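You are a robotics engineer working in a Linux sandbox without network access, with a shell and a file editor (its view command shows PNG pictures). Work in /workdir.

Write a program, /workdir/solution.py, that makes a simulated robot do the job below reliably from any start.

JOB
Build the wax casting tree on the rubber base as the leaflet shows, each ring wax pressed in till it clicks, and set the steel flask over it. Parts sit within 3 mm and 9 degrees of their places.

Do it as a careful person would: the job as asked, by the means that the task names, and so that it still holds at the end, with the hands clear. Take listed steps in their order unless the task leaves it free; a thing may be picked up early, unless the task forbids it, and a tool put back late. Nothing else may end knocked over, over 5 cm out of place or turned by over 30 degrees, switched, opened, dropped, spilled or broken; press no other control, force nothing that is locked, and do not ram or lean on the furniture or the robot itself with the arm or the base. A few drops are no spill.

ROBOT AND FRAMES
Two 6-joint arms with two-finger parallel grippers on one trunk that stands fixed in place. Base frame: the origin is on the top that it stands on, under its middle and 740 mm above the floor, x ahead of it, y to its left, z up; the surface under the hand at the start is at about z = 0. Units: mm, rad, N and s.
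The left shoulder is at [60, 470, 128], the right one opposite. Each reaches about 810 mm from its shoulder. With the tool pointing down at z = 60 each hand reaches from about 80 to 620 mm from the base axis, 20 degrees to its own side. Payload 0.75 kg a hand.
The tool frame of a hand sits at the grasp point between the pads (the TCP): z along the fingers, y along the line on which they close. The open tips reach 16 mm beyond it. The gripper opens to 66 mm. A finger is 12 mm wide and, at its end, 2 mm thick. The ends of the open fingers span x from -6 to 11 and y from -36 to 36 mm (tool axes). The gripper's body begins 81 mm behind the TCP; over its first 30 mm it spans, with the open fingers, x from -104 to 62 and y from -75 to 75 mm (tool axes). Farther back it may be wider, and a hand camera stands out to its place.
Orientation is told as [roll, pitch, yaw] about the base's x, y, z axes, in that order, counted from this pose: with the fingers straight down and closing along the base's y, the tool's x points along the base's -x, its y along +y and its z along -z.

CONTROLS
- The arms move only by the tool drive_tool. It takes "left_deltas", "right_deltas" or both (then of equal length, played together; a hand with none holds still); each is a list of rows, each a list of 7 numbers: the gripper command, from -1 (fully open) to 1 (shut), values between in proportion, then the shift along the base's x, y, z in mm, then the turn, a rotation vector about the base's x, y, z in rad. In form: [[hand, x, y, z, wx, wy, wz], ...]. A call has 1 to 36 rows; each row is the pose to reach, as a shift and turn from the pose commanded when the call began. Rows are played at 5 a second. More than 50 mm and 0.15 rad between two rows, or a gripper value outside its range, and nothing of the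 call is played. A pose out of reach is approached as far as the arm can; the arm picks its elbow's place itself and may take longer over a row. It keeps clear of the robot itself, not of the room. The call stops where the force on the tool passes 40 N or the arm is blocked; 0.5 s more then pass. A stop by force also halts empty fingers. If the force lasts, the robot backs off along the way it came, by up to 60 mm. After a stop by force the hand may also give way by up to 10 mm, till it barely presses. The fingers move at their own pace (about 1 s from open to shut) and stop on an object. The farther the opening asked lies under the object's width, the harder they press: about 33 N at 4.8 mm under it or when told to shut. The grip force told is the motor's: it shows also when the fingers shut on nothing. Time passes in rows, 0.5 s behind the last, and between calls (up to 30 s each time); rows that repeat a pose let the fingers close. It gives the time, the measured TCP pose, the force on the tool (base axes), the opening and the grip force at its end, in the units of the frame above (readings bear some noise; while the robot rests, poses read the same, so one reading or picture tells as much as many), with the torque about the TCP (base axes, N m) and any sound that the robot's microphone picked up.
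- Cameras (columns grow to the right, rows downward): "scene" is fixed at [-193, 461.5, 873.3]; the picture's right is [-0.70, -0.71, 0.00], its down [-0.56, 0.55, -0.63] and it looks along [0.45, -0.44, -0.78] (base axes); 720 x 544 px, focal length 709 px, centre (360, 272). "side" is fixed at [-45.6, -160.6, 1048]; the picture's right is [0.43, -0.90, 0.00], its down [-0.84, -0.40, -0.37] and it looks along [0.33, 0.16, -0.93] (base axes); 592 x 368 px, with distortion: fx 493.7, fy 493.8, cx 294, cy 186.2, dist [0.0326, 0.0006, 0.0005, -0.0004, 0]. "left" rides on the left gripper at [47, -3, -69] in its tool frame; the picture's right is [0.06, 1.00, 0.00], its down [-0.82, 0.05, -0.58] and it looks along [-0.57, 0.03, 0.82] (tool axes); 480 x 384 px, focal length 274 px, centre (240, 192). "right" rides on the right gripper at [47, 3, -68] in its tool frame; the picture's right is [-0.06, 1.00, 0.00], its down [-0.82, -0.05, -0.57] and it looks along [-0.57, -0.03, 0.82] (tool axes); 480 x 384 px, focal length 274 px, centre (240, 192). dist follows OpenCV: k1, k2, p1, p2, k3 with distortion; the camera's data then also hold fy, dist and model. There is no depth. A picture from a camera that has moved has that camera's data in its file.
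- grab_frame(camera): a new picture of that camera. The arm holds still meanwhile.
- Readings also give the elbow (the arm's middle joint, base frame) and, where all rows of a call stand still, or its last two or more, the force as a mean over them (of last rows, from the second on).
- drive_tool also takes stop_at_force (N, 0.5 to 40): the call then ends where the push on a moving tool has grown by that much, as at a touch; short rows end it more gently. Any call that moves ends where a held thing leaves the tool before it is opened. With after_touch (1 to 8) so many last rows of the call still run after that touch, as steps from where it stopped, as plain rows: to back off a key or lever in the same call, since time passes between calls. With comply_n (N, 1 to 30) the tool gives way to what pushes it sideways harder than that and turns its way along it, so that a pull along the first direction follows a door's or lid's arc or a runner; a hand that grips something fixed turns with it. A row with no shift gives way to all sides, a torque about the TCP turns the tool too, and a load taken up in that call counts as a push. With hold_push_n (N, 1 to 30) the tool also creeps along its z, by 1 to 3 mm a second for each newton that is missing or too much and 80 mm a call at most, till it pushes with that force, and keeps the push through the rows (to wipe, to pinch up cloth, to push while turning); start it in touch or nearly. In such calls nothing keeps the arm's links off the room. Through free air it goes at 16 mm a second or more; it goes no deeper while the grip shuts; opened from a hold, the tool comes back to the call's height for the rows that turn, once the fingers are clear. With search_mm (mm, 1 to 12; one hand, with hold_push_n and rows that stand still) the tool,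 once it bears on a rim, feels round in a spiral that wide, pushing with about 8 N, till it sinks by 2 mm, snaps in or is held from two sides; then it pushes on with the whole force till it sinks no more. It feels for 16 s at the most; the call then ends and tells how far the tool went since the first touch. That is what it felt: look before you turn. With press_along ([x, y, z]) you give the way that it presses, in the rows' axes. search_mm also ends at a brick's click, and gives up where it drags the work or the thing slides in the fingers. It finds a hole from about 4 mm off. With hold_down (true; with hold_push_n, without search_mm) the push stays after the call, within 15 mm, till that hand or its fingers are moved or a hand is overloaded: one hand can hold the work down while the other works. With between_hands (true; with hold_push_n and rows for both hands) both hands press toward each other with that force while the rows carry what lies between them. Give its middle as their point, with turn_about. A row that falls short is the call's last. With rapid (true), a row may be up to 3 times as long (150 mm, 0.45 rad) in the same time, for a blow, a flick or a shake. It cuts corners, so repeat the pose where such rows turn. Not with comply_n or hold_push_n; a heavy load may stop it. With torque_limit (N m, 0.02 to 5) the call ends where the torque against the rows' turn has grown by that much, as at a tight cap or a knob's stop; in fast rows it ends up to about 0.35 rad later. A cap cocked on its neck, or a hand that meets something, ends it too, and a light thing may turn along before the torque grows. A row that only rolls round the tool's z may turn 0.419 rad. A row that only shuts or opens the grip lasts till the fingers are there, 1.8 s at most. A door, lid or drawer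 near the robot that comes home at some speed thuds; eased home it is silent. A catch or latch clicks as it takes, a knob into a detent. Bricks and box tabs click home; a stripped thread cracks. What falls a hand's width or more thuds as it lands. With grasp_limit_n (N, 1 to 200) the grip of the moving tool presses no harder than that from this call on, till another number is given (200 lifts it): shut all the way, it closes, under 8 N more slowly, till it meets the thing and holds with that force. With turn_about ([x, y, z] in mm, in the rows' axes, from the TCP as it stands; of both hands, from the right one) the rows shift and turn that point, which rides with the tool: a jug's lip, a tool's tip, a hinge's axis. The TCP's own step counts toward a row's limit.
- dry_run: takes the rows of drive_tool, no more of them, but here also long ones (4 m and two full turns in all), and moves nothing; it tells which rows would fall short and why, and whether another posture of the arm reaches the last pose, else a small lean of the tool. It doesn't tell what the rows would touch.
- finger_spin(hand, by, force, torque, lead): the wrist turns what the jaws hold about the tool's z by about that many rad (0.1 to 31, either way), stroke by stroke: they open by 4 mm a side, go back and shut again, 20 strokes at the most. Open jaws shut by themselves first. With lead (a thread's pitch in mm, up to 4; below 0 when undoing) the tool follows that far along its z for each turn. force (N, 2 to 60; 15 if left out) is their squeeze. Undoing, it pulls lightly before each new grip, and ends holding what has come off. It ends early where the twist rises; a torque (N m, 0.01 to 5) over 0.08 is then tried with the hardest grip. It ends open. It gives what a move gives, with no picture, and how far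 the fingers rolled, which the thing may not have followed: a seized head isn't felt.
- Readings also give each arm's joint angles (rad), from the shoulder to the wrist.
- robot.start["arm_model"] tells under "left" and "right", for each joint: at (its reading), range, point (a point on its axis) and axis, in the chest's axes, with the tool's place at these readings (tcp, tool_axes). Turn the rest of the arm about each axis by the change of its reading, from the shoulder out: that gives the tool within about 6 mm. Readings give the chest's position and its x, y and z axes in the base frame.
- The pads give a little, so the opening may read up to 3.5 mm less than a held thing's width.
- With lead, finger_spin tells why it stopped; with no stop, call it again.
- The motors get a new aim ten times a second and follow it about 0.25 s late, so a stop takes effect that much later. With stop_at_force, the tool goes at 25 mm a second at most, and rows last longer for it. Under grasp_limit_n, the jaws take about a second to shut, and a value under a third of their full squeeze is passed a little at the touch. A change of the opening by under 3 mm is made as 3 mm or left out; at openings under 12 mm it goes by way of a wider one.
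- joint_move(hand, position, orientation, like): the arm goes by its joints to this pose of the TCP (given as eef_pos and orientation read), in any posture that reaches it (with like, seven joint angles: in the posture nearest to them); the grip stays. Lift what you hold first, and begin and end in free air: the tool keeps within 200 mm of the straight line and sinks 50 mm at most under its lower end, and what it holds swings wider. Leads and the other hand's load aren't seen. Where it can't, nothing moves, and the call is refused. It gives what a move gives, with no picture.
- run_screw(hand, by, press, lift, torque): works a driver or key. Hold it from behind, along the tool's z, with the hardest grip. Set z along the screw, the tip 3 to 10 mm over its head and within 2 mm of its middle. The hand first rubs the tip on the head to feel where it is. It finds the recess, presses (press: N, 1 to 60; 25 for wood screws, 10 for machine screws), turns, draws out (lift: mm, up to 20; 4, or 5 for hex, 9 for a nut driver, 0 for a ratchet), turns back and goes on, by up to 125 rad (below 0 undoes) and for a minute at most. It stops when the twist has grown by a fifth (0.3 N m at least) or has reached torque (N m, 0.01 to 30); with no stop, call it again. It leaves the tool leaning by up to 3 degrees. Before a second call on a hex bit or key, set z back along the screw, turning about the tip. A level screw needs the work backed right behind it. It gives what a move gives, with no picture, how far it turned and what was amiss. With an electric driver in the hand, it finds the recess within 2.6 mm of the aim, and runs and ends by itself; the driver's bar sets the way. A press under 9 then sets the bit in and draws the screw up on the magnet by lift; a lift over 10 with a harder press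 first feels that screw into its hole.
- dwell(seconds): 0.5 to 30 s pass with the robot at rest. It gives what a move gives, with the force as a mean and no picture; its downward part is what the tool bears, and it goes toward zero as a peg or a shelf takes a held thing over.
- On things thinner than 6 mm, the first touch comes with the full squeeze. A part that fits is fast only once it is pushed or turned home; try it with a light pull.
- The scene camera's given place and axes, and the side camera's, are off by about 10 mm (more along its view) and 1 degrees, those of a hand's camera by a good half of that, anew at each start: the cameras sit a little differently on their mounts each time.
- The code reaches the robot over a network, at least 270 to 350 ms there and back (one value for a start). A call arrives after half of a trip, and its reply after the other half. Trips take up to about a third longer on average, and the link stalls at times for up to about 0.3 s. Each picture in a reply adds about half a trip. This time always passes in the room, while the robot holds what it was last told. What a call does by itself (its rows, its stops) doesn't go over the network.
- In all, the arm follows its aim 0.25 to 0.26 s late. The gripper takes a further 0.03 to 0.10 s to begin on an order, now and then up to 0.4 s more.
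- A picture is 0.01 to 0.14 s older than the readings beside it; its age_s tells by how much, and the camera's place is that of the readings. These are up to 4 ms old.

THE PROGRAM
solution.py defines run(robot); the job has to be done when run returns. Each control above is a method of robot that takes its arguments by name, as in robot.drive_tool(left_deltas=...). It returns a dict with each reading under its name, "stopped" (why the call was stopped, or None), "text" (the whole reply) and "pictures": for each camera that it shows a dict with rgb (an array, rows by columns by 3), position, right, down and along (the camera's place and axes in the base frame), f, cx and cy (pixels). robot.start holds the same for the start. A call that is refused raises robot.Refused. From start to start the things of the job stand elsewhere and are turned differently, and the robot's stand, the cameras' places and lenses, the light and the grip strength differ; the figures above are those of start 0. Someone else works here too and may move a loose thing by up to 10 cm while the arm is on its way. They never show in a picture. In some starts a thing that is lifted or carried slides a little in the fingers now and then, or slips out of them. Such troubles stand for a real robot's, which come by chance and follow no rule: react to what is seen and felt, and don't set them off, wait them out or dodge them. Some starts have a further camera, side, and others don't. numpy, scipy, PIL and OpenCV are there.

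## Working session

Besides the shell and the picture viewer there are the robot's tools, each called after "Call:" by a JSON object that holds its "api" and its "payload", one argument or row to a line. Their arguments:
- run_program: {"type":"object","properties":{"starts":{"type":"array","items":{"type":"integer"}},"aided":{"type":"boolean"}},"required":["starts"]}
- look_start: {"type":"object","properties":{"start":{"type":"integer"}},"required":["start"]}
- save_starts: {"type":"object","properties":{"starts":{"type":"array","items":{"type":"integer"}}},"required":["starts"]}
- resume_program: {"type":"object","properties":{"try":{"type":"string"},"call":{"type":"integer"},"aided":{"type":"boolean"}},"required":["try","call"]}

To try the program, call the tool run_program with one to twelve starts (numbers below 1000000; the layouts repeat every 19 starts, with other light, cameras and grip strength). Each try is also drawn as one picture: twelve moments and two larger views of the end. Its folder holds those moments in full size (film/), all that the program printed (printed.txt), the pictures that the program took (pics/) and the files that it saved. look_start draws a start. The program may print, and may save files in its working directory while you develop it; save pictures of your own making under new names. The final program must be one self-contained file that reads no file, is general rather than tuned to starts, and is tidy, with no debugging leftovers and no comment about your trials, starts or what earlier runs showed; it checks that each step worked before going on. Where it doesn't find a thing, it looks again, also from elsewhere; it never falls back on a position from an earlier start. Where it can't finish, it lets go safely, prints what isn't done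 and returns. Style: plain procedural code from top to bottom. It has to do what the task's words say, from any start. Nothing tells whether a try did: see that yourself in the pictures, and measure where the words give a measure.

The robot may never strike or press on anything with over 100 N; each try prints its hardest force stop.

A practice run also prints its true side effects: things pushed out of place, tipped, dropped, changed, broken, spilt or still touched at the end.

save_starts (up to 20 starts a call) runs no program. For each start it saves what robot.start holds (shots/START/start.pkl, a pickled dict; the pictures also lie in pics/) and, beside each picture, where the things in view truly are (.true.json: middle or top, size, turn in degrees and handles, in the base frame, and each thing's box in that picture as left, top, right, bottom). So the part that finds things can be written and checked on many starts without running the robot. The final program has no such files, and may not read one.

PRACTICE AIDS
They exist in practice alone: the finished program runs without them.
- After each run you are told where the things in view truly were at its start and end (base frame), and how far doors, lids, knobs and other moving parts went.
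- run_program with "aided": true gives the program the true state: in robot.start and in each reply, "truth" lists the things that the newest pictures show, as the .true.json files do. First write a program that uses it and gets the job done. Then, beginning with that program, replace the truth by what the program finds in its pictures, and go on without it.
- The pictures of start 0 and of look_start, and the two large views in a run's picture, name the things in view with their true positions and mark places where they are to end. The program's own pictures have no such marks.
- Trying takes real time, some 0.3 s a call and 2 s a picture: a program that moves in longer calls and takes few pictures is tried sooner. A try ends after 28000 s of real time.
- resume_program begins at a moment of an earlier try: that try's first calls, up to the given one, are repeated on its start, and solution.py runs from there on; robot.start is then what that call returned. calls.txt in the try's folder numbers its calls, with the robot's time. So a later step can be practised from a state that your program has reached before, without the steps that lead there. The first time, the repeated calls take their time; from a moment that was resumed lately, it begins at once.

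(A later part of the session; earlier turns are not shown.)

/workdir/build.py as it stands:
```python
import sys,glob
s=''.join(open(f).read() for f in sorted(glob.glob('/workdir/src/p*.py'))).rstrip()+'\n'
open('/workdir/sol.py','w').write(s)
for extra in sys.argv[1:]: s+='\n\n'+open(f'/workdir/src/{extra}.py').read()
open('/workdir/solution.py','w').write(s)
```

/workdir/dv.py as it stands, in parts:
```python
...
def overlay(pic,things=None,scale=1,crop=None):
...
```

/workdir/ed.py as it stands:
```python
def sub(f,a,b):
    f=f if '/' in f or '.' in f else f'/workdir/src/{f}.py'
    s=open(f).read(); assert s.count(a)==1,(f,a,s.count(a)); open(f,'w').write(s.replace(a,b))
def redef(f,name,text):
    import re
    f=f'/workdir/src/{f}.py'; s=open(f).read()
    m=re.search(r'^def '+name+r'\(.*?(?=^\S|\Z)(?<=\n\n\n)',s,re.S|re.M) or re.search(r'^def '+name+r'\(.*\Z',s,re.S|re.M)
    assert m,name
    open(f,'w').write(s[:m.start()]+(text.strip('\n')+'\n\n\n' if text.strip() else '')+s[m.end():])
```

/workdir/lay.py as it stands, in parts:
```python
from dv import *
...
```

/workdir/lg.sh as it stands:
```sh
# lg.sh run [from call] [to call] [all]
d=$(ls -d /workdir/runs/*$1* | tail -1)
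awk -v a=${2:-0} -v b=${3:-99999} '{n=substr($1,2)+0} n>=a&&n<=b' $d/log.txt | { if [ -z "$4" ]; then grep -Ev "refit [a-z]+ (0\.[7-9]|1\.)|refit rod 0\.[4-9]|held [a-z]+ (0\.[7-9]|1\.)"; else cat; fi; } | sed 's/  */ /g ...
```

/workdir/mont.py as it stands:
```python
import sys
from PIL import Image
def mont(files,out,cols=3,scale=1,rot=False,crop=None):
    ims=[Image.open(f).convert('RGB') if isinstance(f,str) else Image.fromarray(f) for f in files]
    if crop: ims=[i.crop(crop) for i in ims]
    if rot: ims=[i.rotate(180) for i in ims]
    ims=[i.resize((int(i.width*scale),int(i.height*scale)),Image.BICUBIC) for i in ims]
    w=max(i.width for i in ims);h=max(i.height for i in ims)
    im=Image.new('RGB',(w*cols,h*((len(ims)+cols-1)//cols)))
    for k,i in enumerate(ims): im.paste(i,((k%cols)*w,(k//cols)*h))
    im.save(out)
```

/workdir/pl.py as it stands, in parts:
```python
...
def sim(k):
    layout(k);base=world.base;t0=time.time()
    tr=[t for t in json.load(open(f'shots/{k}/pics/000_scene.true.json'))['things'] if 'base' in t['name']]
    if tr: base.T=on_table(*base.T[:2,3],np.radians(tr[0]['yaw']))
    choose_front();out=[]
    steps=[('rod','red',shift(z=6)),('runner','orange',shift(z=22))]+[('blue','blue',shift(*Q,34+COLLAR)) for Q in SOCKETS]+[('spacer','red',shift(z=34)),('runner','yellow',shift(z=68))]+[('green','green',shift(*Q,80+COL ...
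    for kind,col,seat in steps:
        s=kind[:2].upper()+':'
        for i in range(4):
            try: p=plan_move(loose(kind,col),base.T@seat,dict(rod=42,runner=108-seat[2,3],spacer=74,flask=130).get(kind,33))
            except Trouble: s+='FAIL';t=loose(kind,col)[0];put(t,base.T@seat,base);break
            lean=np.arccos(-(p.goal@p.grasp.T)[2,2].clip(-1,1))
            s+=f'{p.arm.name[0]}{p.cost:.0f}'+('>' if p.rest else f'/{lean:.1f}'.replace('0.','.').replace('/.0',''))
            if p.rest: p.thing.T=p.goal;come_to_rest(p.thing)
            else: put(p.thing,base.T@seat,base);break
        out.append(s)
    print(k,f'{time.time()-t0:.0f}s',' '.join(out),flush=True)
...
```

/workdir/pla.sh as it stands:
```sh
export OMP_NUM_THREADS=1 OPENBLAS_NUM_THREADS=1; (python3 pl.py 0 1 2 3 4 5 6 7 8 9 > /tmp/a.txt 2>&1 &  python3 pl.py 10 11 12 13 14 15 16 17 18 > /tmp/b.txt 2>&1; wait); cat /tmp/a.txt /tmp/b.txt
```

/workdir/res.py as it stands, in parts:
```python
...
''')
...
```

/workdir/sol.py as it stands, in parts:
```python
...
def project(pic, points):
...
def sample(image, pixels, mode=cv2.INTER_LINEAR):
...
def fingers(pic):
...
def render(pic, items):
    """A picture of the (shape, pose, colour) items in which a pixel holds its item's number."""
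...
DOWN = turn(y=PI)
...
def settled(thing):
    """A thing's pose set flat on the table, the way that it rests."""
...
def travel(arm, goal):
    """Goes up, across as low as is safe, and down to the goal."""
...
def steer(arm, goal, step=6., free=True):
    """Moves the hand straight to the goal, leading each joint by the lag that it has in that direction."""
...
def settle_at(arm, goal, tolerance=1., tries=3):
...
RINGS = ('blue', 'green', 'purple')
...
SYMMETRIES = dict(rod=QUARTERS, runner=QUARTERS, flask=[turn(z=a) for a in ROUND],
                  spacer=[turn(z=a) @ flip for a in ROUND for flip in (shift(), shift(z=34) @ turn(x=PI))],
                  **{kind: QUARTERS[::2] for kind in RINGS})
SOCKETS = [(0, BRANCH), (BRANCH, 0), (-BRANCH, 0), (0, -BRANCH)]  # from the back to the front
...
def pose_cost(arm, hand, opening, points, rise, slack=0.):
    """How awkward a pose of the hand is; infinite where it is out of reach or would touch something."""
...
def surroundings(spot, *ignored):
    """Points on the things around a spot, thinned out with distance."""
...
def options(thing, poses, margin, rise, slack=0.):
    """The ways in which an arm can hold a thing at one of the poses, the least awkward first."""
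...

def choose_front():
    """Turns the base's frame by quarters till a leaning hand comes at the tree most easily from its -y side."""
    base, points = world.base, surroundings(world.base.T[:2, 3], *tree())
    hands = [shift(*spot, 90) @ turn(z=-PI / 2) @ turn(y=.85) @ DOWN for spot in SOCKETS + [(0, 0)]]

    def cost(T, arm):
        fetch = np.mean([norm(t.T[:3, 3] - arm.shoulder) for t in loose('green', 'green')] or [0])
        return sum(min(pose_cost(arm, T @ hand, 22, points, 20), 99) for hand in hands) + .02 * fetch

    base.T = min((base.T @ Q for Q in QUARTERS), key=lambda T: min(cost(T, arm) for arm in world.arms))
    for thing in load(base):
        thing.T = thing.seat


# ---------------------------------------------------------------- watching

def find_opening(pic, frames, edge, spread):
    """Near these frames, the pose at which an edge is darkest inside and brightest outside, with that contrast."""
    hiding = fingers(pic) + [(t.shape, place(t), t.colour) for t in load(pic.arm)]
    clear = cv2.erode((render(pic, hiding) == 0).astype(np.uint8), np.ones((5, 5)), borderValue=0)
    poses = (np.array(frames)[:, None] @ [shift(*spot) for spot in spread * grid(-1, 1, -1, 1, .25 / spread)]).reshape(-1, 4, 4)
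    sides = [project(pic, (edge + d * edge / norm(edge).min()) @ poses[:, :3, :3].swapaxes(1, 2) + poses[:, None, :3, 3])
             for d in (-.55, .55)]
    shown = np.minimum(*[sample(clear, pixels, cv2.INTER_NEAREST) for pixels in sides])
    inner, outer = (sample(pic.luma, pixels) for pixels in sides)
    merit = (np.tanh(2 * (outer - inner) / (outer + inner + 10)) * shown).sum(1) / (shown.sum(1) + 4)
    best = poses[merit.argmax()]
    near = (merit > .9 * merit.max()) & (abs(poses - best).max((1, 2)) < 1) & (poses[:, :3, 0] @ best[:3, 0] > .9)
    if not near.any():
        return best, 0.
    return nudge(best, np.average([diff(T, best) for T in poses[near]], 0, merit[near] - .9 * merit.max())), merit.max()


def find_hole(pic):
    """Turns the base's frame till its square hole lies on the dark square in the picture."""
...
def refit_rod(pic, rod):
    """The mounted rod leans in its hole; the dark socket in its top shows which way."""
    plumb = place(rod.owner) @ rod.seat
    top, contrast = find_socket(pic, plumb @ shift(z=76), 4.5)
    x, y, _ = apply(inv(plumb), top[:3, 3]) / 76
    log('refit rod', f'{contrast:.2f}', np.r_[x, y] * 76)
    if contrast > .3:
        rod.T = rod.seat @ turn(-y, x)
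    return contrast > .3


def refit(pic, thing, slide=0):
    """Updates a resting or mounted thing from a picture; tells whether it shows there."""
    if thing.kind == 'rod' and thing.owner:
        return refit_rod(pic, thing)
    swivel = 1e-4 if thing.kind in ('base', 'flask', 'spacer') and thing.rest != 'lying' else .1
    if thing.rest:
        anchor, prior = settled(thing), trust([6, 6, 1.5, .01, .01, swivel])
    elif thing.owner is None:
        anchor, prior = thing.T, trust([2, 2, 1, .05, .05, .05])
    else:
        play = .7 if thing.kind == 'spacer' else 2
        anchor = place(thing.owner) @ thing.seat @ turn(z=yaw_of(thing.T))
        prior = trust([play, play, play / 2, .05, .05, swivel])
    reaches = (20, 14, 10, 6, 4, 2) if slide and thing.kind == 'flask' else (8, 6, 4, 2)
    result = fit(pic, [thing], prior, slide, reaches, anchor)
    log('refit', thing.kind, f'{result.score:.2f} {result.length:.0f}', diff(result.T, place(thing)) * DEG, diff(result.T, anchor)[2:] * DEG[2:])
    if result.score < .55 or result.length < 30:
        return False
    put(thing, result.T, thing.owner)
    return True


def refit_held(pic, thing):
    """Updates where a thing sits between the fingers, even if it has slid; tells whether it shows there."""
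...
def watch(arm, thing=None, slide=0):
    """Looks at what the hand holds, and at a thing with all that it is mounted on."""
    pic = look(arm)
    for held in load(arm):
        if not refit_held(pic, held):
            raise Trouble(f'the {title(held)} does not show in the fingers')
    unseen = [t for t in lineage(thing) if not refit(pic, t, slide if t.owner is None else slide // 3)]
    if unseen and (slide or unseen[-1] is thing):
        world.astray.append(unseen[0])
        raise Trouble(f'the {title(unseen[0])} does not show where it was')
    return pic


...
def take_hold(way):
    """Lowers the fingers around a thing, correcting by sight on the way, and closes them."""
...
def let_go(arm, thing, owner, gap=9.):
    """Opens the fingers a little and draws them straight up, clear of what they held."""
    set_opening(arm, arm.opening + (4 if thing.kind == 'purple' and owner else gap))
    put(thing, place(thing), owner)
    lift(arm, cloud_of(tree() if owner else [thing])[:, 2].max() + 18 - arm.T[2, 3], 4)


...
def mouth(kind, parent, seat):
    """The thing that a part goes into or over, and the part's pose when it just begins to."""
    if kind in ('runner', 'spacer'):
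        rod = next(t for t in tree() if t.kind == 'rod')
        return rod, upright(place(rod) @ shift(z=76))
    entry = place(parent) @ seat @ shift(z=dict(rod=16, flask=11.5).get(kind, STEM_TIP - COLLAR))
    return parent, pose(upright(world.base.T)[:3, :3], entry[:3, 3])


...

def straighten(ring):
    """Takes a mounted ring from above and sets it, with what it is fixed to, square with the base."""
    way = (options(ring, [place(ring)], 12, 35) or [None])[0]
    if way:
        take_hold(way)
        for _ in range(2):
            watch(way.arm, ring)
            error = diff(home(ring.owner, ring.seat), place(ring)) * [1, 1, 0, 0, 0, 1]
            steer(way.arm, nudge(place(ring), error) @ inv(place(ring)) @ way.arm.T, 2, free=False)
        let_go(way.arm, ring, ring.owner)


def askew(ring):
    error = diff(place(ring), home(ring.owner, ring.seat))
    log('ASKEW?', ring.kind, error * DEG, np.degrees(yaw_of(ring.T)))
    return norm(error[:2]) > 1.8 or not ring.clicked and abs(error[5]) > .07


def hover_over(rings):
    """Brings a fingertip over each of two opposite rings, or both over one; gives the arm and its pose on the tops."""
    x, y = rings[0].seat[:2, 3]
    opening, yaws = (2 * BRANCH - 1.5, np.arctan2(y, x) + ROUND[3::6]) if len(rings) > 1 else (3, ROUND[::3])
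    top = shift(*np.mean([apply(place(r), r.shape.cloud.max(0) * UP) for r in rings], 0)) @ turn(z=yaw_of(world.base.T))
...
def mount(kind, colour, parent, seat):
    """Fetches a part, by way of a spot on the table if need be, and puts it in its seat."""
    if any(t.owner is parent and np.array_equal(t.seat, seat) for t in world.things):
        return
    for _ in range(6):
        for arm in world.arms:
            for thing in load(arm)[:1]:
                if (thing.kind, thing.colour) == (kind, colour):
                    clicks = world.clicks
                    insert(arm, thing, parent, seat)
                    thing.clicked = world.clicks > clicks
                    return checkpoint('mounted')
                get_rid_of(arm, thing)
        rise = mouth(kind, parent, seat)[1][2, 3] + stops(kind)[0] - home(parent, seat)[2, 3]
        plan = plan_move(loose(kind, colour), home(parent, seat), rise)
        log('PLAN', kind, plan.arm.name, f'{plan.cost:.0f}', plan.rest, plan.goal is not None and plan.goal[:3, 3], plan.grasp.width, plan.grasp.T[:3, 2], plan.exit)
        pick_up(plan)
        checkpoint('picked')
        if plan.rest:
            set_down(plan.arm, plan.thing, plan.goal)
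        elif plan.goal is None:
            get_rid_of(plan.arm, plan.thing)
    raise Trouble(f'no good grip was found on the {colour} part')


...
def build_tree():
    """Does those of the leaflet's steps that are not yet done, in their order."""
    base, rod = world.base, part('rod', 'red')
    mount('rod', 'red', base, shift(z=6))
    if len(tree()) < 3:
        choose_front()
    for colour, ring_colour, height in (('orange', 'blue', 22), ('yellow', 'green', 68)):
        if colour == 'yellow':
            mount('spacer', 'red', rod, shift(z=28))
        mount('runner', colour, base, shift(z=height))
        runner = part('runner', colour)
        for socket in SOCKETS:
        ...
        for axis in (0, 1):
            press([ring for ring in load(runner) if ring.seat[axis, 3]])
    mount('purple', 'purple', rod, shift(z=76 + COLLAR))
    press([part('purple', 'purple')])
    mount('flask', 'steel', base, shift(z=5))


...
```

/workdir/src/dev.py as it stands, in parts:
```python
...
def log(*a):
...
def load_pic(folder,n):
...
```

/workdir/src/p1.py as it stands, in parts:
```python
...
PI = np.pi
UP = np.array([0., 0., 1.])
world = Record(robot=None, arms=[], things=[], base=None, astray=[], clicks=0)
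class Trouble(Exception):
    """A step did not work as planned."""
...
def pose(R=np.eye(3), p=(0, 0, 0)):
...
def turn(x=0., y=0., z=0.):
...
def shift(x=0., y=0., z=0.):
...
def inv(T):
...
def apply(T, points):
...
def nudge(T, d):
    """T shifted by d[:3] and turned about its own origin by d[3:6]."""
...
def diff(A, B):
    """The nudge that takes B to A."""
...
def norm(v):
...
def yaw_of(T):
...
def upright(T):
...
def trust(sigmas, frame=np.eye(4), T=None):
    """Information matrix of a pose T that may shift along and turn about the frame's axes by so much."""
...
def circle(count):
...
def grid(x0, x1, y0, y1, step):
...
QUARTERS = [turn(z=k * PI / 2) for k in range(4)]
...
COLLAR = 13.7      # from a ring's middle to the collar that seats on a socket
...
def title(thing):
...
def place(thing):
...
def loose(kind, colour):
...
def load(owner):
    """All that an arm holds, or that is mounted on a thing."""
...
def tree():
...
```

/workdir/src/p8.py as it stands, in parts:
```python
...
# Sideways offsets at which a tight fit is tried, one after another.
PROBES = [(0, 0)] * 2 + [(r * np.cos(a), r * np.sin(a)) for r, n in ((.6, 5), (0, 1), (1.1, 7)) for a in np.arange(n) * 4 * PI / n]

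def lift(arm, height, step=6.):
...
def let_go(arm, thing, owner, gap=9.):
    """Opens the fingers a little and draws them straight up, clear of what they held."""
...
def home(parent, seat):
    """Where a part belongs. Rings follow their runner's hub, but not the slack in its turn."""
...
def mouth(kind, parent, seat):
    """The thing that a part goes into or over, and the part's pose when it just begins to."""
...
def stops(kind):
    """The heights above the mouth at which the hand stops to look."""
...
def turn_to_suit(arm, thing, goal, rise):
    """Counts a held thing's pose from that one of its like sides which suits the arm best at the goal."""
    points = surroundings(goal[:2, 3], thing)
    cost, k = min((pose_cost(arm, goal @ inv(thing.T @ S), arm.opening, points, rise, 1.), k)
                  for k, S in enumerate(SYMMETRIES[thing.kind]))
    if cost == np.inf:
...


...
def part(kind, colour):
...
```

```bash
cd /workdir && ./lg.sh 028 | head -120; cat /tmp/a.txt /tmp/b.txt | cut -c1-260
```

```text
#363 CHECKPOINT survey real 0s sim 0s
#363 PLAN green left 21 lying [60. 160. 4.5] 21.3 [0. -1. 0.] [0. 0. 1.]
#374 gripped green 21.0 7.8 [0.37 -0.48 0.01 0.16 0.09 -0.18]
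#376 CHECKPOINT picked real 29s sim 662s
#382 PLAN green left 16 None [252.44 18.03 93.32] 21.3 [-0. -0.81 -0.58] [0. 0. 1.]
#393 gripped green 21.1 4.6 [0.07 0.95 0.48 -0.1 0.01 -0.13]
#395 CHECKPOINT picked real 70s sim 701s
#405 PECK green [-0.56 -0.35 -7.64 0.55 -0.26 0.26] [1.1 -0.5 3.4]
#408 CHECKPOINT mounted real 108s sim 727s
#408 PLAN green right 27 lying [360. 20. 4.5] 21.3 [0. -1. 0.] [0. 0. 1.]
#418 gripped green 19.7 8.0 [0.52 0.5 -0.17 -0.1 0.02 -0.3 ]
#420 CHECKPOINT picked real 131s sim 753s
#428 PLAN green left 17 None [232.06 51.45 93.39] 21.3 [-0. -0.81 -0.58] [0. 0. 1.]
#441 gripped green 21.3 4.8 [0.07 0.16 0.26 -0.31 -0.03 0.05]
#443 CHECKPOINT picked real 177s sim 796s
#452 PECK green [-0.15 -0.69 -4.5 -0.43 -0.23 -0.54] [1.3 -0.5 3.6]
#455 CHECKPOINT mounted real 213s sim 821s
#458 ASKEW? green [0.3 0.6 0.12 -0.14 0.82 -1.91] 0.25968161584601734
#458 ASKEW? green [-0.16 -1.61 -0.24 -0.39 0.81 -0.71] 1.4649282148804332
#463 PRESS [0.34 -1.51 0.49 -0.31 -0.09 -0.01] [3.2 -7.3 13.1] None
#464 PRESS [0.43 -1.12 0.49 -0.36 -0.02 -0.13] [-1.83 4.36 10.33] None
#465 PRESS [0.78 -1.47 0.38 -0.55 0.16 -0.01] [-0.59 2.68 16.21] None
#466 PRESS [0.78 -1.27 0.39 -0.55 0.15 -0.01] [-1.4 3.85 17.72] None
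#467 PRESS [0.54 -1.03 0.29 -0.4 0.23 0.22] [-2.05 7.39 18.98] None
#468 PRESS [-0.02 -0.9 -1. -0.32 0.09 0.1 ] [0.21 0.56 23.02] snap, snap
#471 ASKEW? green [0.55 1.03 -0.28 -0.23 0.83 -0.45] 1.6847521213214434
#474 ASKEW? green [-1.12 -0.14 0.01 -0.81 0.88 -7.11] -5.055120684120772
#474 ASKEW? green [1.21 -0.04 -0.25 1.05 0.97 -0.56] 1.5111558504144358
#483 gripped green 9.5 7.0 [-0.5 -0.36 -0.19 -0.21 0.05 -0.33]
#492 ASKEW? green [0.76 -0.18 -0.15 -0.73 0.54 0.03] -1.559912141700383
#492 ASKEW? green [-0.64 0.72 0.01 1.11 1.19 2.21] 0.6295468978085714
#497 PRESS [0.23 -1.01 1.05 -0.31 -0.05 -0.01] [1.5 -4.2 8.7] None
#498 PRESS [0.26 -1.34 0.96 -0.45 -0.14 -0.01] [1.66 -4.7 11.35] None
#499 PRESS [-0.07 -1.36 0.86 -0.54 -0. 0.11] [1.4 -3.29 14.08] None
#500 PRESS [-0.2 -1.12 0.85 -0.4 0.09 0.11] [-0.56 2.01 14.5 ] None
#501 PRESS [-0.53 -1.04 0.75 -0.49 0.22 0.22] [0.56 -1.52 18.64] None
#502 PRESS [-0.66 -0.9 -0.46 -0.36 0.31 0.22] [1.94 -4.62 22.37] snap, snap
#505 ASKEW? green [1.2 -0.17 -0.32 -0.51 1.04 0.67] -1.3756844860449926
#505 PLAN purple right 26 lying [380. -60. 5.4] 21.3 [-0. -1. -0.] [0. 0. 1.]
#517 gripped purple 21.3 4.7 [0.69 0.51 -0.2 -0.02 -0.03 -0.05]
#519 CHECKPOINT picked real 375s sim 933s
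#525 PLAN purple left 20 None [225.3 22.78 95.28] 21.3 [-0. -0.81 -0.58] [0. 0. 1.]
#529 refit purple 0.63 305 [-3.03 2.63 -1.75 0.16 -0.03 0.82] [-1.75 0.16 -0.03 0.82]
#536 gripped purple 21.6 7.7 [0.25 -0.35 -0.35 0.17 0.22 -0.07]
#538 CHECKPOINT picked real 411s sim 971s
#547 PECK purple [5.56 -3.64 -3.46 9.3 0.01 1.08] [1.3 -0.3 7.7]
#550 slid? 0.85 0.88 10.0
#550 SLID
#550 refit rod 0.34 [1.75 -3.14]
#555 slid? 0.58 0.82 3.5
#555 SLID
#555 PECK purple [-3.29 -0.12 -3.37 2.29 13.48 2.8 ] [-0.9 -0.2 4.1]
#563 refit rod 0.24 [-1.66 4.15]
#563 SETBACK the red rod does not show where it was
#563 CHECKPOINT setback real 488s sim 1014s
0 29s RO:l5 RU:l8 BL:l7 BL:l6 BL:l6 BL:l7 SP:r6 RU:l6 GR:r17/.9 GR:r19/.9 GR:r17/.9 GR:r24>r17/.9 PU:r25>r19/.9 FL:r1
1 32s RO:l5 RU:l8 BL:l7 BL:l6 BL:l6 BL:l7 SP:l6 RU:l11/.3 GR:r17/.9 GR:l23>l16/.9 GR:r21>r17/.9 GR:r22>r17/.8 PU:l43>l18/.9 FL:r1
2 33s RO:l5 RU:l8 BL:l7 BL:l6 BL:l6 BL:l7 SP:l6 RU:l8 GR:l18/.9 GR:l18/.9 GR:l21>l17/.9 GR:r21>l16/.9 PU:r23>l19/.9 FL:r3>l4
3 34s RO:l5 RU:l11/.3 BL:l7 BL:l6 BL:l7 BL:l12/.3 SP:r6 RU:l7 GR:r21>r17/.9 GR:r22>r18/.9 GR:r20>r16/.9 GR:r27>r16/.9 PU:r22/.9 FL:r0
4 21s RO:l5 RU:l8 BL:l7 BL:l6 BL:l6 BL:l7 SP:r6 RU:l7 GR:r17/.9 GR:l17/.9 GR:l17/.9 GR:l20/.9 PU:r27>r18/.9 FL:r1
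5 25s RO:l5 RU:l8 BL:l7 BL:l6 BL:l6 BL:l8 SP:l6 RU:l7 GR:r17/.9 GR:r19/.9 GR:r22>r17/.9 GR:r22>r17/.9 PU:r20/.9 FL:r2/.3
6 22s RO:l5 RU:l8 BL:l7 BL:l6 BL:l6 BL:l7 SP:l9/.3 RU:l7 GR:r16/.9 GR:r16/.9 GR:r18/.9 GR:r23>r17/.9 PU:r19/.9 FL:r1
7 27s RO:l5 RU:l8 BL:l7 BL:l6 BL:l6 BL:l7 SP:r9 RU:l7 GR:r17/.9 GR:r17/.9 GR:r18/.9 GR:l22>l17/.8 PU:r32>r19/.9 FL:r3/.3
8 38s RO:l5 RU:l9 BL:l8 BL:l7 BL:l6 BL:l7 SP:r8 RU:l6 GR:l22>l17/.9 GR:r23>l18/.9 GR:r23>l17/.9 GR:r23>l18/.9 PU:l29>l19/.9 FL:r0
9 35s RO:l5 RU:l8 BL:l7 BL:l6 BL:l6 BL:l7 SP:r6 RU:l9/.3 GR:r18/.9 GR:r19/.9 GR:r20>r17/.9 GR:r23>r17/.9 PU:r24>r19/.9 FL:r1
10 28s RO:l5 RU:l8 BL:l7 BL:l6 BL:l6 BL:l7 SP:r9/.3 RU:l6 GR:r18/.9 GR:l19/.9 GR:l21>l16/.9 GR:r22>l17/.9 PU:r25>l19/.9 FL:r3/.3
11 29s RO:l5 RU:l8 BL:l7 BL:l6 BL:l6 BL:l7 SP:r6 RU:l7 GR:l17/.9 GR:r18/.9 GR:l22>l16/.9 GR:r26>l16/.9 PU:r26>r19/.9 FL:r1
12 22s RO:l6 RU:l10/.3 BL:l10/.3 BL:l10/.3 BL:l6 BL:l7 SP:r6 RU:l9/.3 GR:r18/1.0 GR:r21/.8 GR:r22>r16/1.0 GR:l26>l16/1.0 PU:r23/1.0 FL:r1
13 44s RO:l5 RU:r8 BL:l7 BL:l6 BL:l6 BL:l7 SP:r7 RU:l6 GR:r17/.9 GR:r20>r16/.9 GR:r20>r16/.9 GR:r22>r16/.9 PU:r24>r18/.9 FL:r1
14 53s RO:r12/.5 RU:l11>r8 BL:r17/.6 BL:r23/.8 BL:l20/.6 BL:l17/.6 SP:r5 RU:l9>r6 GR:l20/.9 GR:r20>r16/.9 GR:r21>r16/.9 GR:r24>r16/.9 PU:l21/.9 FL:r0
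15 31s RO:l8/.3 RU:l10/.3 BL:l12/.5 BL:l14/.5 BL:l8/.3 BL:l12/.5 SP:r8 RU:r6 GR:r16/.9 GR:r16/.9 GR:r20>r16/.9 GR:r23>r16/.9 PU:r24>r18/.9 FL:r0
16 48s RO:r13/.8 RU:l12>r8 BL:r17/.6 BL:r21/.8 BL:l34>r18/.9 BL:l34>r18/.9 SP:r5 RU:l9>r6 GR:r17/.9 GR:r18/.9 GR:r20>r16/.9 GR:r26>r16/.9 PU:l23>r19/.9 FL:r0
17 32s RO:l10/.5 RU:l13/.3 BL:l13/.5 BL:r20/.6 BL:l34>r18/.9 BL:l22/.5 SP:r7 RU:l12/.3 GR:r17/.9 GR:l20>r16/.9 GR:l21>r16/.9 GR:r20>r16/.9 PU:r24/.9 FL:r0
18 36s RO:r12/.5 RU:r8 BL:r18/.5 BL:r20/.8 BL:l34>r18/.9 BL:l14/.5 SP:r12/.5 RU:r11/.3 GR:r18/.9 GR:l21>r16/.9 GR:r20>r16/.9 GR:r21>r16/.9 PU:r24>r18/.9 FL:r0
```

```bash
cd /workdir; ./lg.sh 028 539 563 all; ls runs/028_start0/v | sort -n | tail -9 | tr '\n' ' '; python3 show.py 028 540,542,547,550,555,563 2 120 3
```

```text
#540 held purple 0.77 245 [0.29 0.03 0.26 -0.94 0.95 1.34]
#540 refit base 0.99 140 [-0.68 1.2 0.12 0.05 0.01 0. ] [-0.3 0.02 -0.01 0. ]
#540 refit rod 0.68 [-0.04 0.19]
#542 held purple 0.74 246 [0.35 0.12 0.3 -1.69 0.37 1.37]
#542 refit base 1.00 119 [-0.67 -1.04 0.3 -0.02 0.01 -0. ] [0. 0. -0. 0.]
#542 refit rod 0.41 [-2.52 -2.86]
#547 held purple 0.81 366 [0.8 0.05 0.42 -2.56 -9.22 -0.47]
#547 refit base 1.00 121 [0.02 0.64 -0.05 -0.01 0. -0. ] [-0.05 -0.01 -0. 0. ]
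#547 refit rod 0.45 [0.72 -3.65]
#547 PECK purple [5.56 -3.64 -3.46 9.3 0.01 1.08] [1.3 -0.3 7.7]
#550 slid? 0.85 0.88 10.0
#550 SLID
#550 held purple 0.88 374 [0. 0. 0. 0. 0. 0.]
#550 refit base 1.00 152 [-0.38 0.17 -0.45 0.06 0.01 0. ] [-0.49 0.06 0.01 0. ]
#550 refit rod 0.34 [1.75 -3.14]
#555 slid? 0.58 0.82 3.5
#555 SLID
#555 held purple 0.82 390 [0. 0. 0. 0. 0. 0.]
#555 refit base 1.00 132 [-0.43 -0.16 0.2 -0.03 -0. 0. ] [-0.29 0.03 0.01 0. ]
#555 refit rod 0.47 [-1.15 -3.88]
#555 PECK purple [-3.29 -0.12 -3.37 2.29 13.48 2.8 ] [-0.9 -0.2 4.1]
#558 held purple 0.84 393 [0.11 -0.02 -0.04 -0.26 -0.03 -0.2 ]
#558 refit base 0.98 188 [0.44 0.15 -0.11 0.02 0.01 0. ] [-0.4 0.05 0.02 0. ]
#558 refit rod 0.64 [0.06 -0.08]
#563 held purple 0.83 388 [0.12 -0.03 -0.07 -0.44 -0.08 -0.22]
#563 refit base 0.89 202 [-0.29 -1.05 0.17 0.02 -0.01 0. ] [-0.23 0.07 0.01 0. ]
#563 refit rod 0.24 [-1.66 4.15]
#563 SETBACK the red rod does not show where it was
#563 CHECKPOINT setback real 488s sim 1014s
533.pkl 538.pkl 540.pkl 542.pkl 547.pkl 550.pkl 555.pkl 558.pkl 563.pkl 
```

View /workdir/pics/m.png

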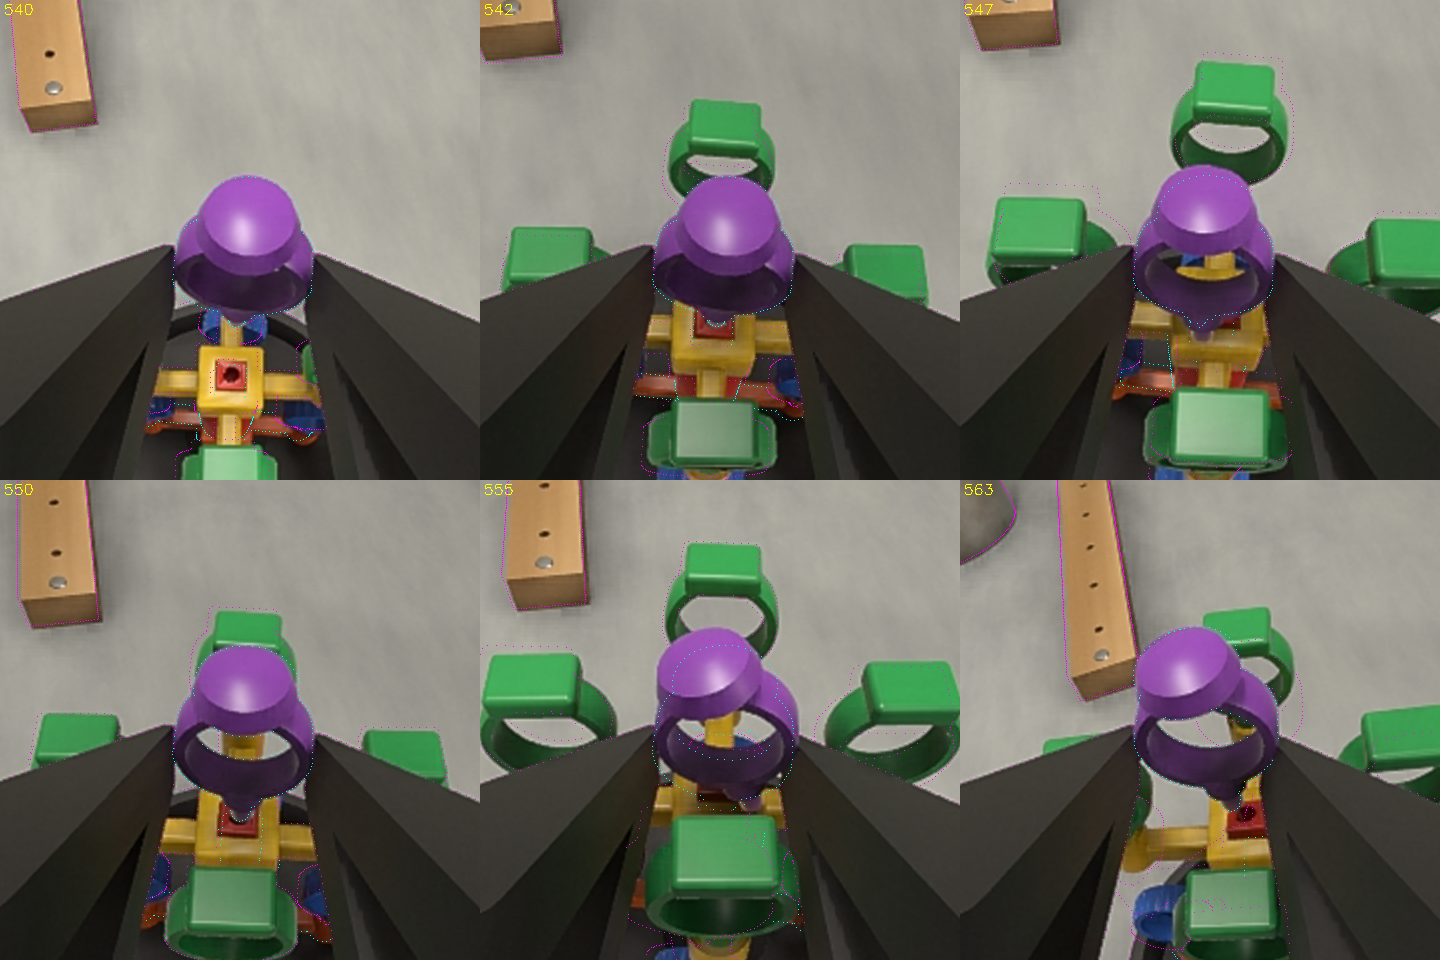

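```bash
cd /workdir && cat > /tmp/e.py <<'EOF'
from ed import *
redef('p7','find_opening','''
def free_sight(pic):
    """The part of a picture that the fingers and their load leave free."""
    hiding = fingers(pic) + [(t.shape, place(t), t.colour) for t in load(pic.arm)]
    return cv2.erode((render(pic, hiding) == 0).astype(np.uint8), np.ones((5, 5)), borderValue=0)


def find_opening(pic, frames, edge, spread):
    """Near these frames, the pose at which an edge is darkest inside and brightest outside, with that contrast."""
    spots = [shift(*spot) for spot in grid(-spread, spread, -spread, spread, .25)]
    poses = (np.array(frames)[:, None] @ spots).reshape(-1, 4, 4)
    sides = [project(pic, edge * (1 + d / norm(edge).min()) @ poses[:, :3, :3].swapaxes(1, 2) + poses[:, None, :3, 3])
             for d in (-.55, .55)]
    shown = np.minimum(*[sample(free_sight(pic), pixels, cv2.INTER_NEAREST) for pixels in sides])
    inner, outer = (sample(pic.rgb[..., 0].astype(np.float32), pixels) for pixels in sides)
    merit = (np.tanh(3 * (outer - inner) / (outer + inner + 10)) * shown).mean(1)
    best = poses[merit.argmax()]
    near = (merit > .9 * merit.max()) & (abs(poses - best).max((1, 2)) < 1) & (poses[:, :3, 0] @ best[:3, 0] > .9)
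    if not near.any():
        return best, 0.
    offset = np.average([diff(T, best) for T in poses[near]], 0, merit[near] - .9 * merit.max())
    return nudge(best, offset), merit.max()
''')
sub('p7',"""    if contrast > .3:
        rod.T = rod.seat @ turn(-y, x)
    return contrast > .3""","""    if contrast > .5:
        rod.T = rod.seat @ turn(-y, x)
    return contrast > .5""")
sub('p7',"""    if thing.rest:
        anchor, prior = settled(thing), trust([6, 6, 1.5, .01, .01, swivel])
""","""    if thing.rest and slide:
        anchor, prior = settled(thing), trust([6, 6, 1.5, .01, .01, swivel])
    elif thing.rest:
        anchor, prior = pose(settled(thing)[:3, :3], thing.T[:3, 3]), trust([2, 2, .8, .01, .01, swivel])
""")
sub('p8',"points, rise, 1.), k)","points, rise, .6), k)")
redef('p8','insert','''
def peek_at_rod(pic, rod, over):
    """Finds the rod's top from the nearest pose at which the held part does not hide it."""
    def in_sight(offset):
        eye = Record(**{**vars(pic), 'T': shift(*offset) @ over @ pic.arm.camera})
        return sample(clear, project(eye, rim)[None], cv2.INTER_NEAREST).mean() - .002 * norm(offset)

    clear, rim = free_sight(pic), apply(place(rod), 7 * circle(12) + 76 * UP)
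    offset = max(grid(-24, 24, -24, 24, 3), key=in_sight)
    steer(pic.arm, shift(*offset) @ over)
    watch(pic.arm, rod)
    if norm(offset) > 4:
        steer(pic.arm, shift(z=-4) @ over)


def insert(arm, thing, parent, seat):
    """Lines a held part up over its place, feels it in with light touches, lets it down and lets go."""
    def entry():
        return mouth(thing.kind, parent, seat)[1]

    def hand(height, probe=(0, 0)):
        return shift(*probe, height) @ entry() @ inv(thing.T)

    guide, heights = mouth(thing.kind, parent, seat)[0], stops(thing.kind)
    rise, by_rod = entry()[2, 3] + heights[0] - home(parent, seat)[2, 3], guide.kind == 'rod'
    turn_to_suit(arm, thing, home(parent, seat), rise)
    travel(arm, hand(heights[0] + 4))
    pic = watch(arm, world.base if by_rod else guide, 25)
    if thing.kind == 'rod':
        find_hole(pic)
        turn_to_suit(arm, thing, home(parent, seat), rise)
        travel(arm, hand(heights[0]))
        find_hole(watch(arm, guide, 25))
    for height in heights[1:-1]:
        settle_at(arm, hand(height), 1.5)
        watch(arm, guide)
    for probe in PROBES * (1 if thing.kind in ('rod', 'runner', 'spacer') else 1.6):
        if by_rod:
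            peek_at_rod(pic, guide, hand(heights[0]))
        steer(arm, hand(heights[-1], probe))
        if not by_rod:
            watch(arm, guide)
        turn_to_suit(arm, thing, home(parent, seat), 0)
        settle_at(arm, hand(3.5, probe), .8)
        steer(arm, hand(-7, probe), 2.5, free=False)
        pic = watch(arm, None if by_rod else guide)
        offset = diff(place(thing), entry())
        log('PECK', thing.kind, offset * DEG, arm.force)
        if offset[2] < -4 and norm(offset[:2]) < 4 and norm(offset[3:5]) < .12:
            break
        lift(arm, 10)
        turn_to_suit(arm, thing, home(parent, seat), 0)
    else:
        raise Trouble(f'the {title(thing)} does not go in')
    for _ in range(6):
        height = place(thing)[2, 3] - home(parent, seat)[2, 3]
        if height < (3 if thing.kind in RINGS else 1):
            break
        steer(arm, shift(z=max(height - 20, -2)) @ home(parent, seat) @ inv(thing.T), 3, free=False)
        log('SLIDE', thing.kind, diff(place(thing), home(parent, seat)) * DEG, arm.force)
    thing.seat = seat
    let_go(arm, thing, parent)
    thing.T = seat
    watch(arm, thing, 12)
''')
sub('p7',"[(t.shape, place(t), t.colour) for t in load(pic.arm)]","[(t.shape, pic.hand @ inv(pic.arm.T) @ place(t), t.colour) for t in load(pic.arm)]")
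sub('p7',"    if unseen and (slide or unseen[-1] is thing):\n        world.astray.append(unseen[0])\n        raise Trouble(f'the {title(unseen[0])} does not show where it was')",
"    if unseen and unseen[-1] is thing:\n        world.astray += unseen\n        raise Trouble(f'the {title(thing)} does not show where it was')")
s=open('src/p8.py').read();i=s.index('PROBES = ');j=s.index('\n',i)
s=s[:i]+"PROBES = np.r_[0 * circle(2), .6 * circle(5)[[0, 2, 4, 1, 3]], 0 * circle(1), 1.1 * circle(7)][:, :2]"+s[j:];open('src/p8.py','w').write(s)
EOF
PYTHONPATH=. python3 /tmp/e.py; python3 res.py 028 538 400; cat > t1.py <<'EOF'
from dv import *
for f,ns in (('024_start0',[83]),('025_start0',[98,216]),('026_start0',[269,281,285,299]),('028_start0',[540,542,547,550,555,558,563])):
  for n in ns:
    pic=load_pic(f,n);print(n,end=' ');refit_rod(pic,part('rod','red'))
for f,n in (('023_start0',63),('023_start0',65),('024_start0',62),('024_start0',64)):
    pic=load_pic(f,n);refit_held(pic,load(pic.arm)[0]);refit(pic,world.base,25);find_hole(pic)
EOF
python3 t1.py | grep "refit rod\|hole"
```

```text
028_start0 538
83 refit rod 0.92 [ 1.19 -0.04]
98 refit rod 0.85 [-1.14  0.39]
216 refit rod 0.87 [-1.33 -2.04]
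269 refit rod 0.75 [-2.23  3.  ]
281 refit rod 0.88 [ 0.21 -1.84]
285 refit rod 0.64 [ 1.09 -3.07]
299 refit rod 0.86 [ 0.64 -1.96]
540 refit rod 0.83 [ 0.87 -0.72]
542 refit rod 0.32 [-2.25 -1.65]
547 refit rod 0.27 [ 0.71 -4.5 ]
550 refit rod 0.28 [ 2.22 -3.46]
555 refit rod 0.13 [0.59 4.5 ]
558 refit rod 0.59 [-0.51 -0.55]
563 refit rod 0.25 [-4.14 -2.34]
hole 0.63 [  0.17   0.03  -0.     0.    -0.01 -13.67] 75.356182008325
hole 0.76 [ 0.36 -0.03  0.   -0.    0.    0.94] 74.46485429200956
hole 0.94 [  0.41   0.03   0.     0.01   0.   -14.84] 74.18489363924975
hole 0.63 [ 0.28  0.07 -0.    0.   -0.   -0.42] 73.10645596344197
```

Call:
{"api": "resume_program", "payload": {
  "try": "028_start0",
  "call": 538,
  "aided": true
}}

```text
start 0: the program ran to its end; ended at 993 s after 11 calls; force stops 0; side effects: tree dome is still touched; picture: runs/029_start0/film.png
truly, at the start (base frame, mm): rubber sprue base middle [222.0, 23.0, 11.0], turned -16.0 degrees; red sprue rod middle [360.0, 120.0, 42.0], turned -90.0 degrees; orange wax runner middle [100.0, 189.0, 6.0], turned 65.0 degrees; red wax spacer middle [405.0, -145.0, 17.0], turned 177.0 degrees; yellow wax runner middle [442.0, 409.0, 6.0], turned -158.0 degrees; steel casting flask middle [372.0, -364.0, 60.0], turned -162.0 degrees; blue ring wax middle [270.0, 310.0, 25.0], turned 0.0 degrees; blue ring wax middle [270.0, 270.0, 25.0], turned 0.0 degrees; blue ring wax middle [270.0, 230.0, 25.0], turned 0.0 degrees; blue ring wax middle [270.0, 190.0, 25.0], turned 0.0 degrees; green ring wax middle [247.0, -87.0, 4.0], turned 140.0 degrees; green ring wax middle [416.0, -50.0, 4.0], turned -109.0 degrees; green ring wax middle [116.0, -90.0, 4.0], turned 36.0 degrees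; green ring wax middle [407.0, 3.0, 4.0], turned -64.0 degrees; purple ring wax middle [311.0, -221.0, 5.0], turned -68.0 degrees; casting leaflet middle [586.0, 73.0, 133.0], turned -84.0 degrees
truly, at the end (base frame, mm): rubber sprue base middle [222.0, 22.0, 11.0], turned -15.0 degrees; red sprue rod middle [222.0, 22.0, 44.0], turned 75.0 degrees; orange wax runner middle [223.0, 22.0, 28.0], turned -15.0 degrees; red wax spacer middle [223.0, 22.0, 51.0], turned -158.0 degrees; yellow wax runner middle [222.0, 22.0, 74.0], turned 166.0 degrees; steel casting flask middle [372.0, -364.0, 60.0], turned -162.0 degrees; blue ring wax middle [230.0, 48.0, 43.0], turned -17.0 degrees; blue ring wax middle [249.0, 15.0, 43.0], turned -14.0 degrees; blue ring wax middle [196.0, 29.0, 43.0], turned 163.0 degrees; blue ring wax middle [215.0, -5.0, 43.0], turned -16.0 degrees; green ring wax middle [229.0, 49.0, 89.0], turned -6.0 degrees; green ring wax middle [216.0, -5.0, 89.0], turned -15.0 degrees; green ring wax middle [244.0, -3.0, 22.0], turned 23.0 degrees; green ring wax middle [196.0, 29.0, 89.0], turned -12.0 degrees; purple ring wax middle [223.0, 24.0, 111.0], turned -13.0 degrees; casting leaflet middle [586.0, 73.0, 133.0], turned -84.0 degrees
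Setback: the purple ring cannot be mounted the way that it is held.
```

```bash
cd /workdir && ./lg.sh 029 0 9999 all | head -90
```

```text
#538 CHECKPOINT survey real 0s sim 0s
#540 slid? 0.70 0.85 2.3
#540 SLID
#540 held purple 0.85 237 [0. 0. 0. 0. 0. 0.]
#540 refit base 1.00 156 [-0.02 0.84 -0.06 0.06 0.01 0. ] [-0.48 0.04 -0.01 0. ]
#542 held purple 0.89 240 [-0.04 0.01 -0.06 0.32 0.08 0.26]
#542 refit base 1.00 118 [-0.34 -0.08 -0. -0.03 0.01 -0. ] [-0. 0.01 -0.01 0. ]
#542 refit rod 0.91 [-0.32 0. ]
#548 slid? 0.23 0.84 0.8
#548 SLID
#548 held purple 0.84 425 [0. 0. 0. 0. 0. 0.]
#548 PECK purple [-0.94 -0.52 -3.6 23.32 -6.15 0.82] [1.3 -1.9 5.8]
#549 SETBACK the purple ring cannot be mounted the way that it is held
#549 CHECKPOINT setback real 29s sim 992s
```

```bash
cd /workdir && cut -c1-140 runs/029_start0/replies.txt; cat > t1.py <<'EOF'
from dv import *
ims=[]
for n in (540,542,548):
    pic=load_pic('029_start0',n);refit_held(pic,load(pic.arm)[0]);ims.append(overlay(pic,None,3,((240,230),100)))
mont(ims,'pics/m.png',3)
EOF
python3 t1.py; ls runs/029_start0 runs/029_start0/film
```

```text
#539 t978.1 drive {'left_deltas': 28} [224.1, 39.0, 144.7] F[1.1, 0.0, 4.6] o21.3 g5.1 
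#541 t980.7 drive {'left_deltas': 5} [225.9, 43.6, 133.4] F[1.0, -0.8, 4.7] o21.3 g4.9 
#543 t983.5 drive {'left_deltas': 6} [225.9, 40.6, 114.0] F[1.8, -0.3, 4.0] o21.4 g6.0 
#544 t984.9 drive {'left_deltas': 3} [224.5, 40.2, 111.2] F[-5.1, 5.2, 1.8] o21.4 g5.9 
#545 t986.4 drive {'left_deltas': 3} [225.9, 39.6, 110.6] F[-3.1, 5.6, 1.3] o21.4 g6.5 
#546 t987.9 drive {'left_deltas': 3} [226.1, 39.3, 110.6] F[2.5, -1.6, 2.9] o21.4 g5.8 
#547 t990.1 drive {'left_deltas': 7} [224.3, 38.7, 101.4] F[1.3, -1.9, 5.8] o21.6 g5.8 
#549 t992.5 drive {'left_deltas': 4} [224.8, 39.3, 113.9] F[-0.2, -2.0, -6.7] o21.4 g5.5 
slid? 0.70 0.85 2.3
SLID
held purple 0.85 237 [0. 0. 0. 0. 0. 0.]
held purple 0.89 240 [-0.04  0.01 -0.06  0.32  0.08  0.26]
slid? 0.23 0.84 0.8
SLID
held purple 0.84 425 [0. 0. 0. 0. 0. 0.]
runs/029_start0:
calls.txt
ck_538.pkl
ck_549.pkl
film
film.png
log.txt
pics
printed.txt
replies.txt
solution.py
v

runs/029_start0/film:
00_635s.png
01_669s.png
02_710s.png
03_710s.png
04_748s.png
05_788s.png
06_831s.png
07_876s.png
08_924s.png
09_924s.png
10_978s.png
11_993s.png
```

View /workdir/pics/m.png

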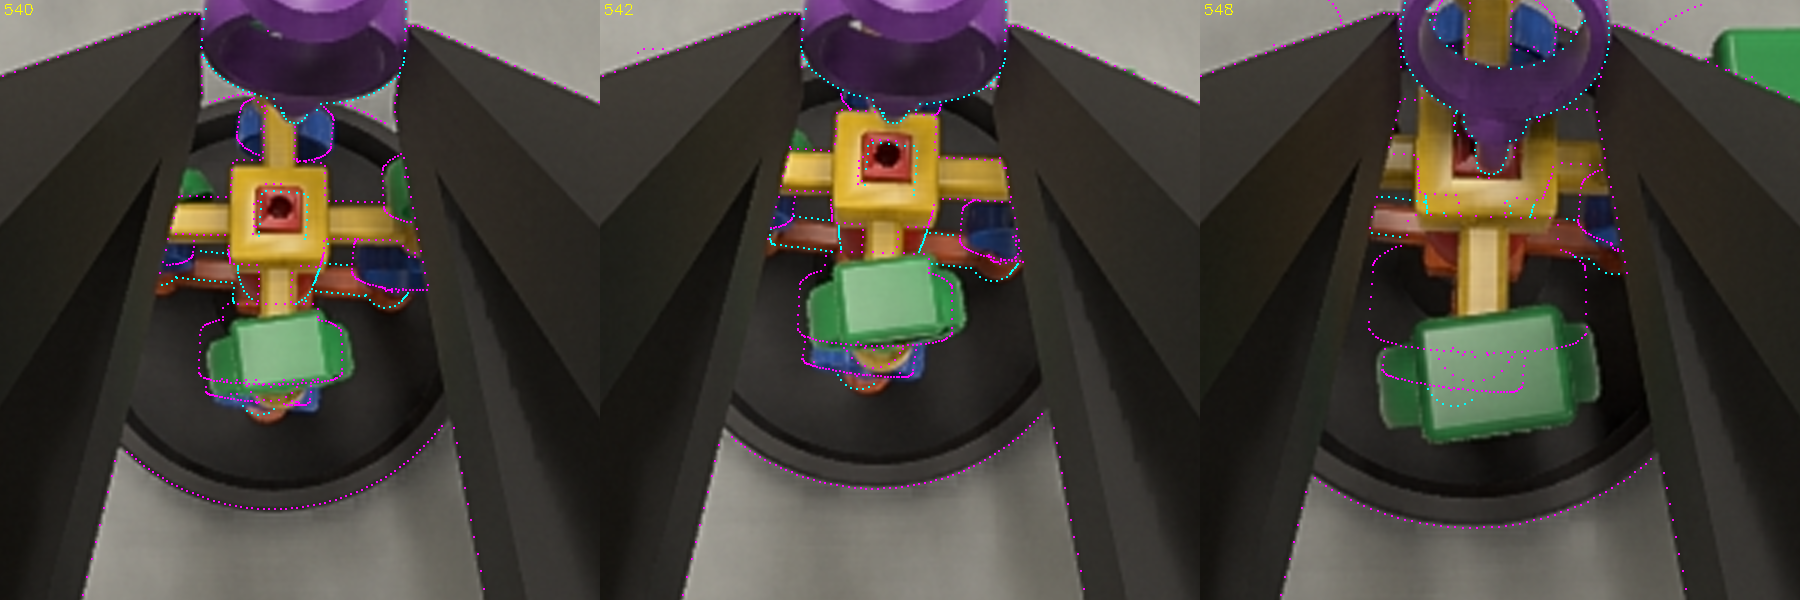

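```bash
cd /workdir; cat > /tmp/e.py <<'EOF'
from ed import *
sub('p8',"pose(upright(world.base.T)[:3, :3], entry[:3, 3])","pose(upright(world.base.T @ seat)[:3, :3], entry[:3, 3])")
sub('p8',"    thing.seat = seat\n","    thing.seat = shift(*seat[:3, 3])\n")
sub('p8',"np.array_equal(t.seat, seat)","np.array_equal(t.seat[:, 3], seat[:, 3])")
sub('p8',"""    mount('purple', 'purple', rod, shift(z=76 + COLLAR))
""","""    mount('purple', 'purple', rod, shift(z=76 + COLLAR) @ QUARTERS[1])  # crosswise, the fingers have room
""")
redef('p8','straighten','''
def straighten(ring):
    """Takes a mounted ring from above and sets it, with what it is fixed to, square with the base."""
    goal, points = home(ring.owner, ring.seat), surroundings(place(ring)[:2, 3], ring)
    cost, way, S = min(((way.cost + pose_cost(way.arm, goal @ S @ way.grasp.T, way.opening, points, 35), way, S)
                        for way in options(ring, [place(ring)], 10, 35) for S in SYMMETRIES[ring.kind]
                        if (ring.T @ S)[0, 0] > -.5), key=first, default=(np.inf, None, None))
    if cost == np.inf:
        raise Trouble(f'neither arm can straighten the {title(ring)}')
    take_hold(way)
    ring.T = ring.T @ S
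    for _ in range(3):
        watch(way.arm, ring)
        error = diff(home(ring.owner, ring.seat), place(ring)) * [1, 1, 0, 0, 0, 1]
        log('STRAIGHTEN', error * DEG)
        if norm(error * [1, 1, 0, 0, 0, 30]) < 1:
            break
        grip = inv(place(ring)) @ way.arm.T
        steer(way.arm, nudge(place(ring), error) @ grip, 2, free=False)
        ring.T = ring.seat @ turn(z=yaw_of(inv(place(ring.owner)) @ way.arm.T @ inv(grip)))
    let_go(way.arm, ring, ring.owner)
''')
sub('p8',"(4 if thing.kind == 'purple' and owner else gap)","gap")
redef('p6','choose_front','''
def choose_front():
    """Turns the base's frame by quarters till a leaning hand comes at the tree most easily from its -y side."""
    def cost(arm, T):
        return min(pose_cost(arm, T @ shift(z=90) @ turn(z=-PI / 2) @ turn(y=.85) @ DOWN, 22, points, 20), 99)

    def effort(T):
        greens = min(sum(cost(arm, T @ shift(*socket)) for socket in SOCKETS)
                     + .005 * sum(norm(t.T[:3, 3] - arm.shoulder) for t in loose('green', 'green'))
                     for arm in world.arms)
        return greens + min(cost(arm, T @ Q) for arm in world.arms for Q in QUARTERS[1::2])

    base, points = world.base, surroundings(world.base.T[:2, 3], *tree())
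    base.T = min((base.T @ Q for Q in QUARTERS), key=effort)
    for thing in load(base):
        thing.T = thing.seat
''')
sub('pl.py',"shift(z=82+COLLAR))","shift(z=82+COLLAR)@QUARTERS[1])")
EOF
PYTHONPATH=. python3 /tmp/e.py; python3 res.py 028 538 400; (bash pla.sh > /tmp/pla.txt 2>&1 &)
```

```text
028_start0 538
```

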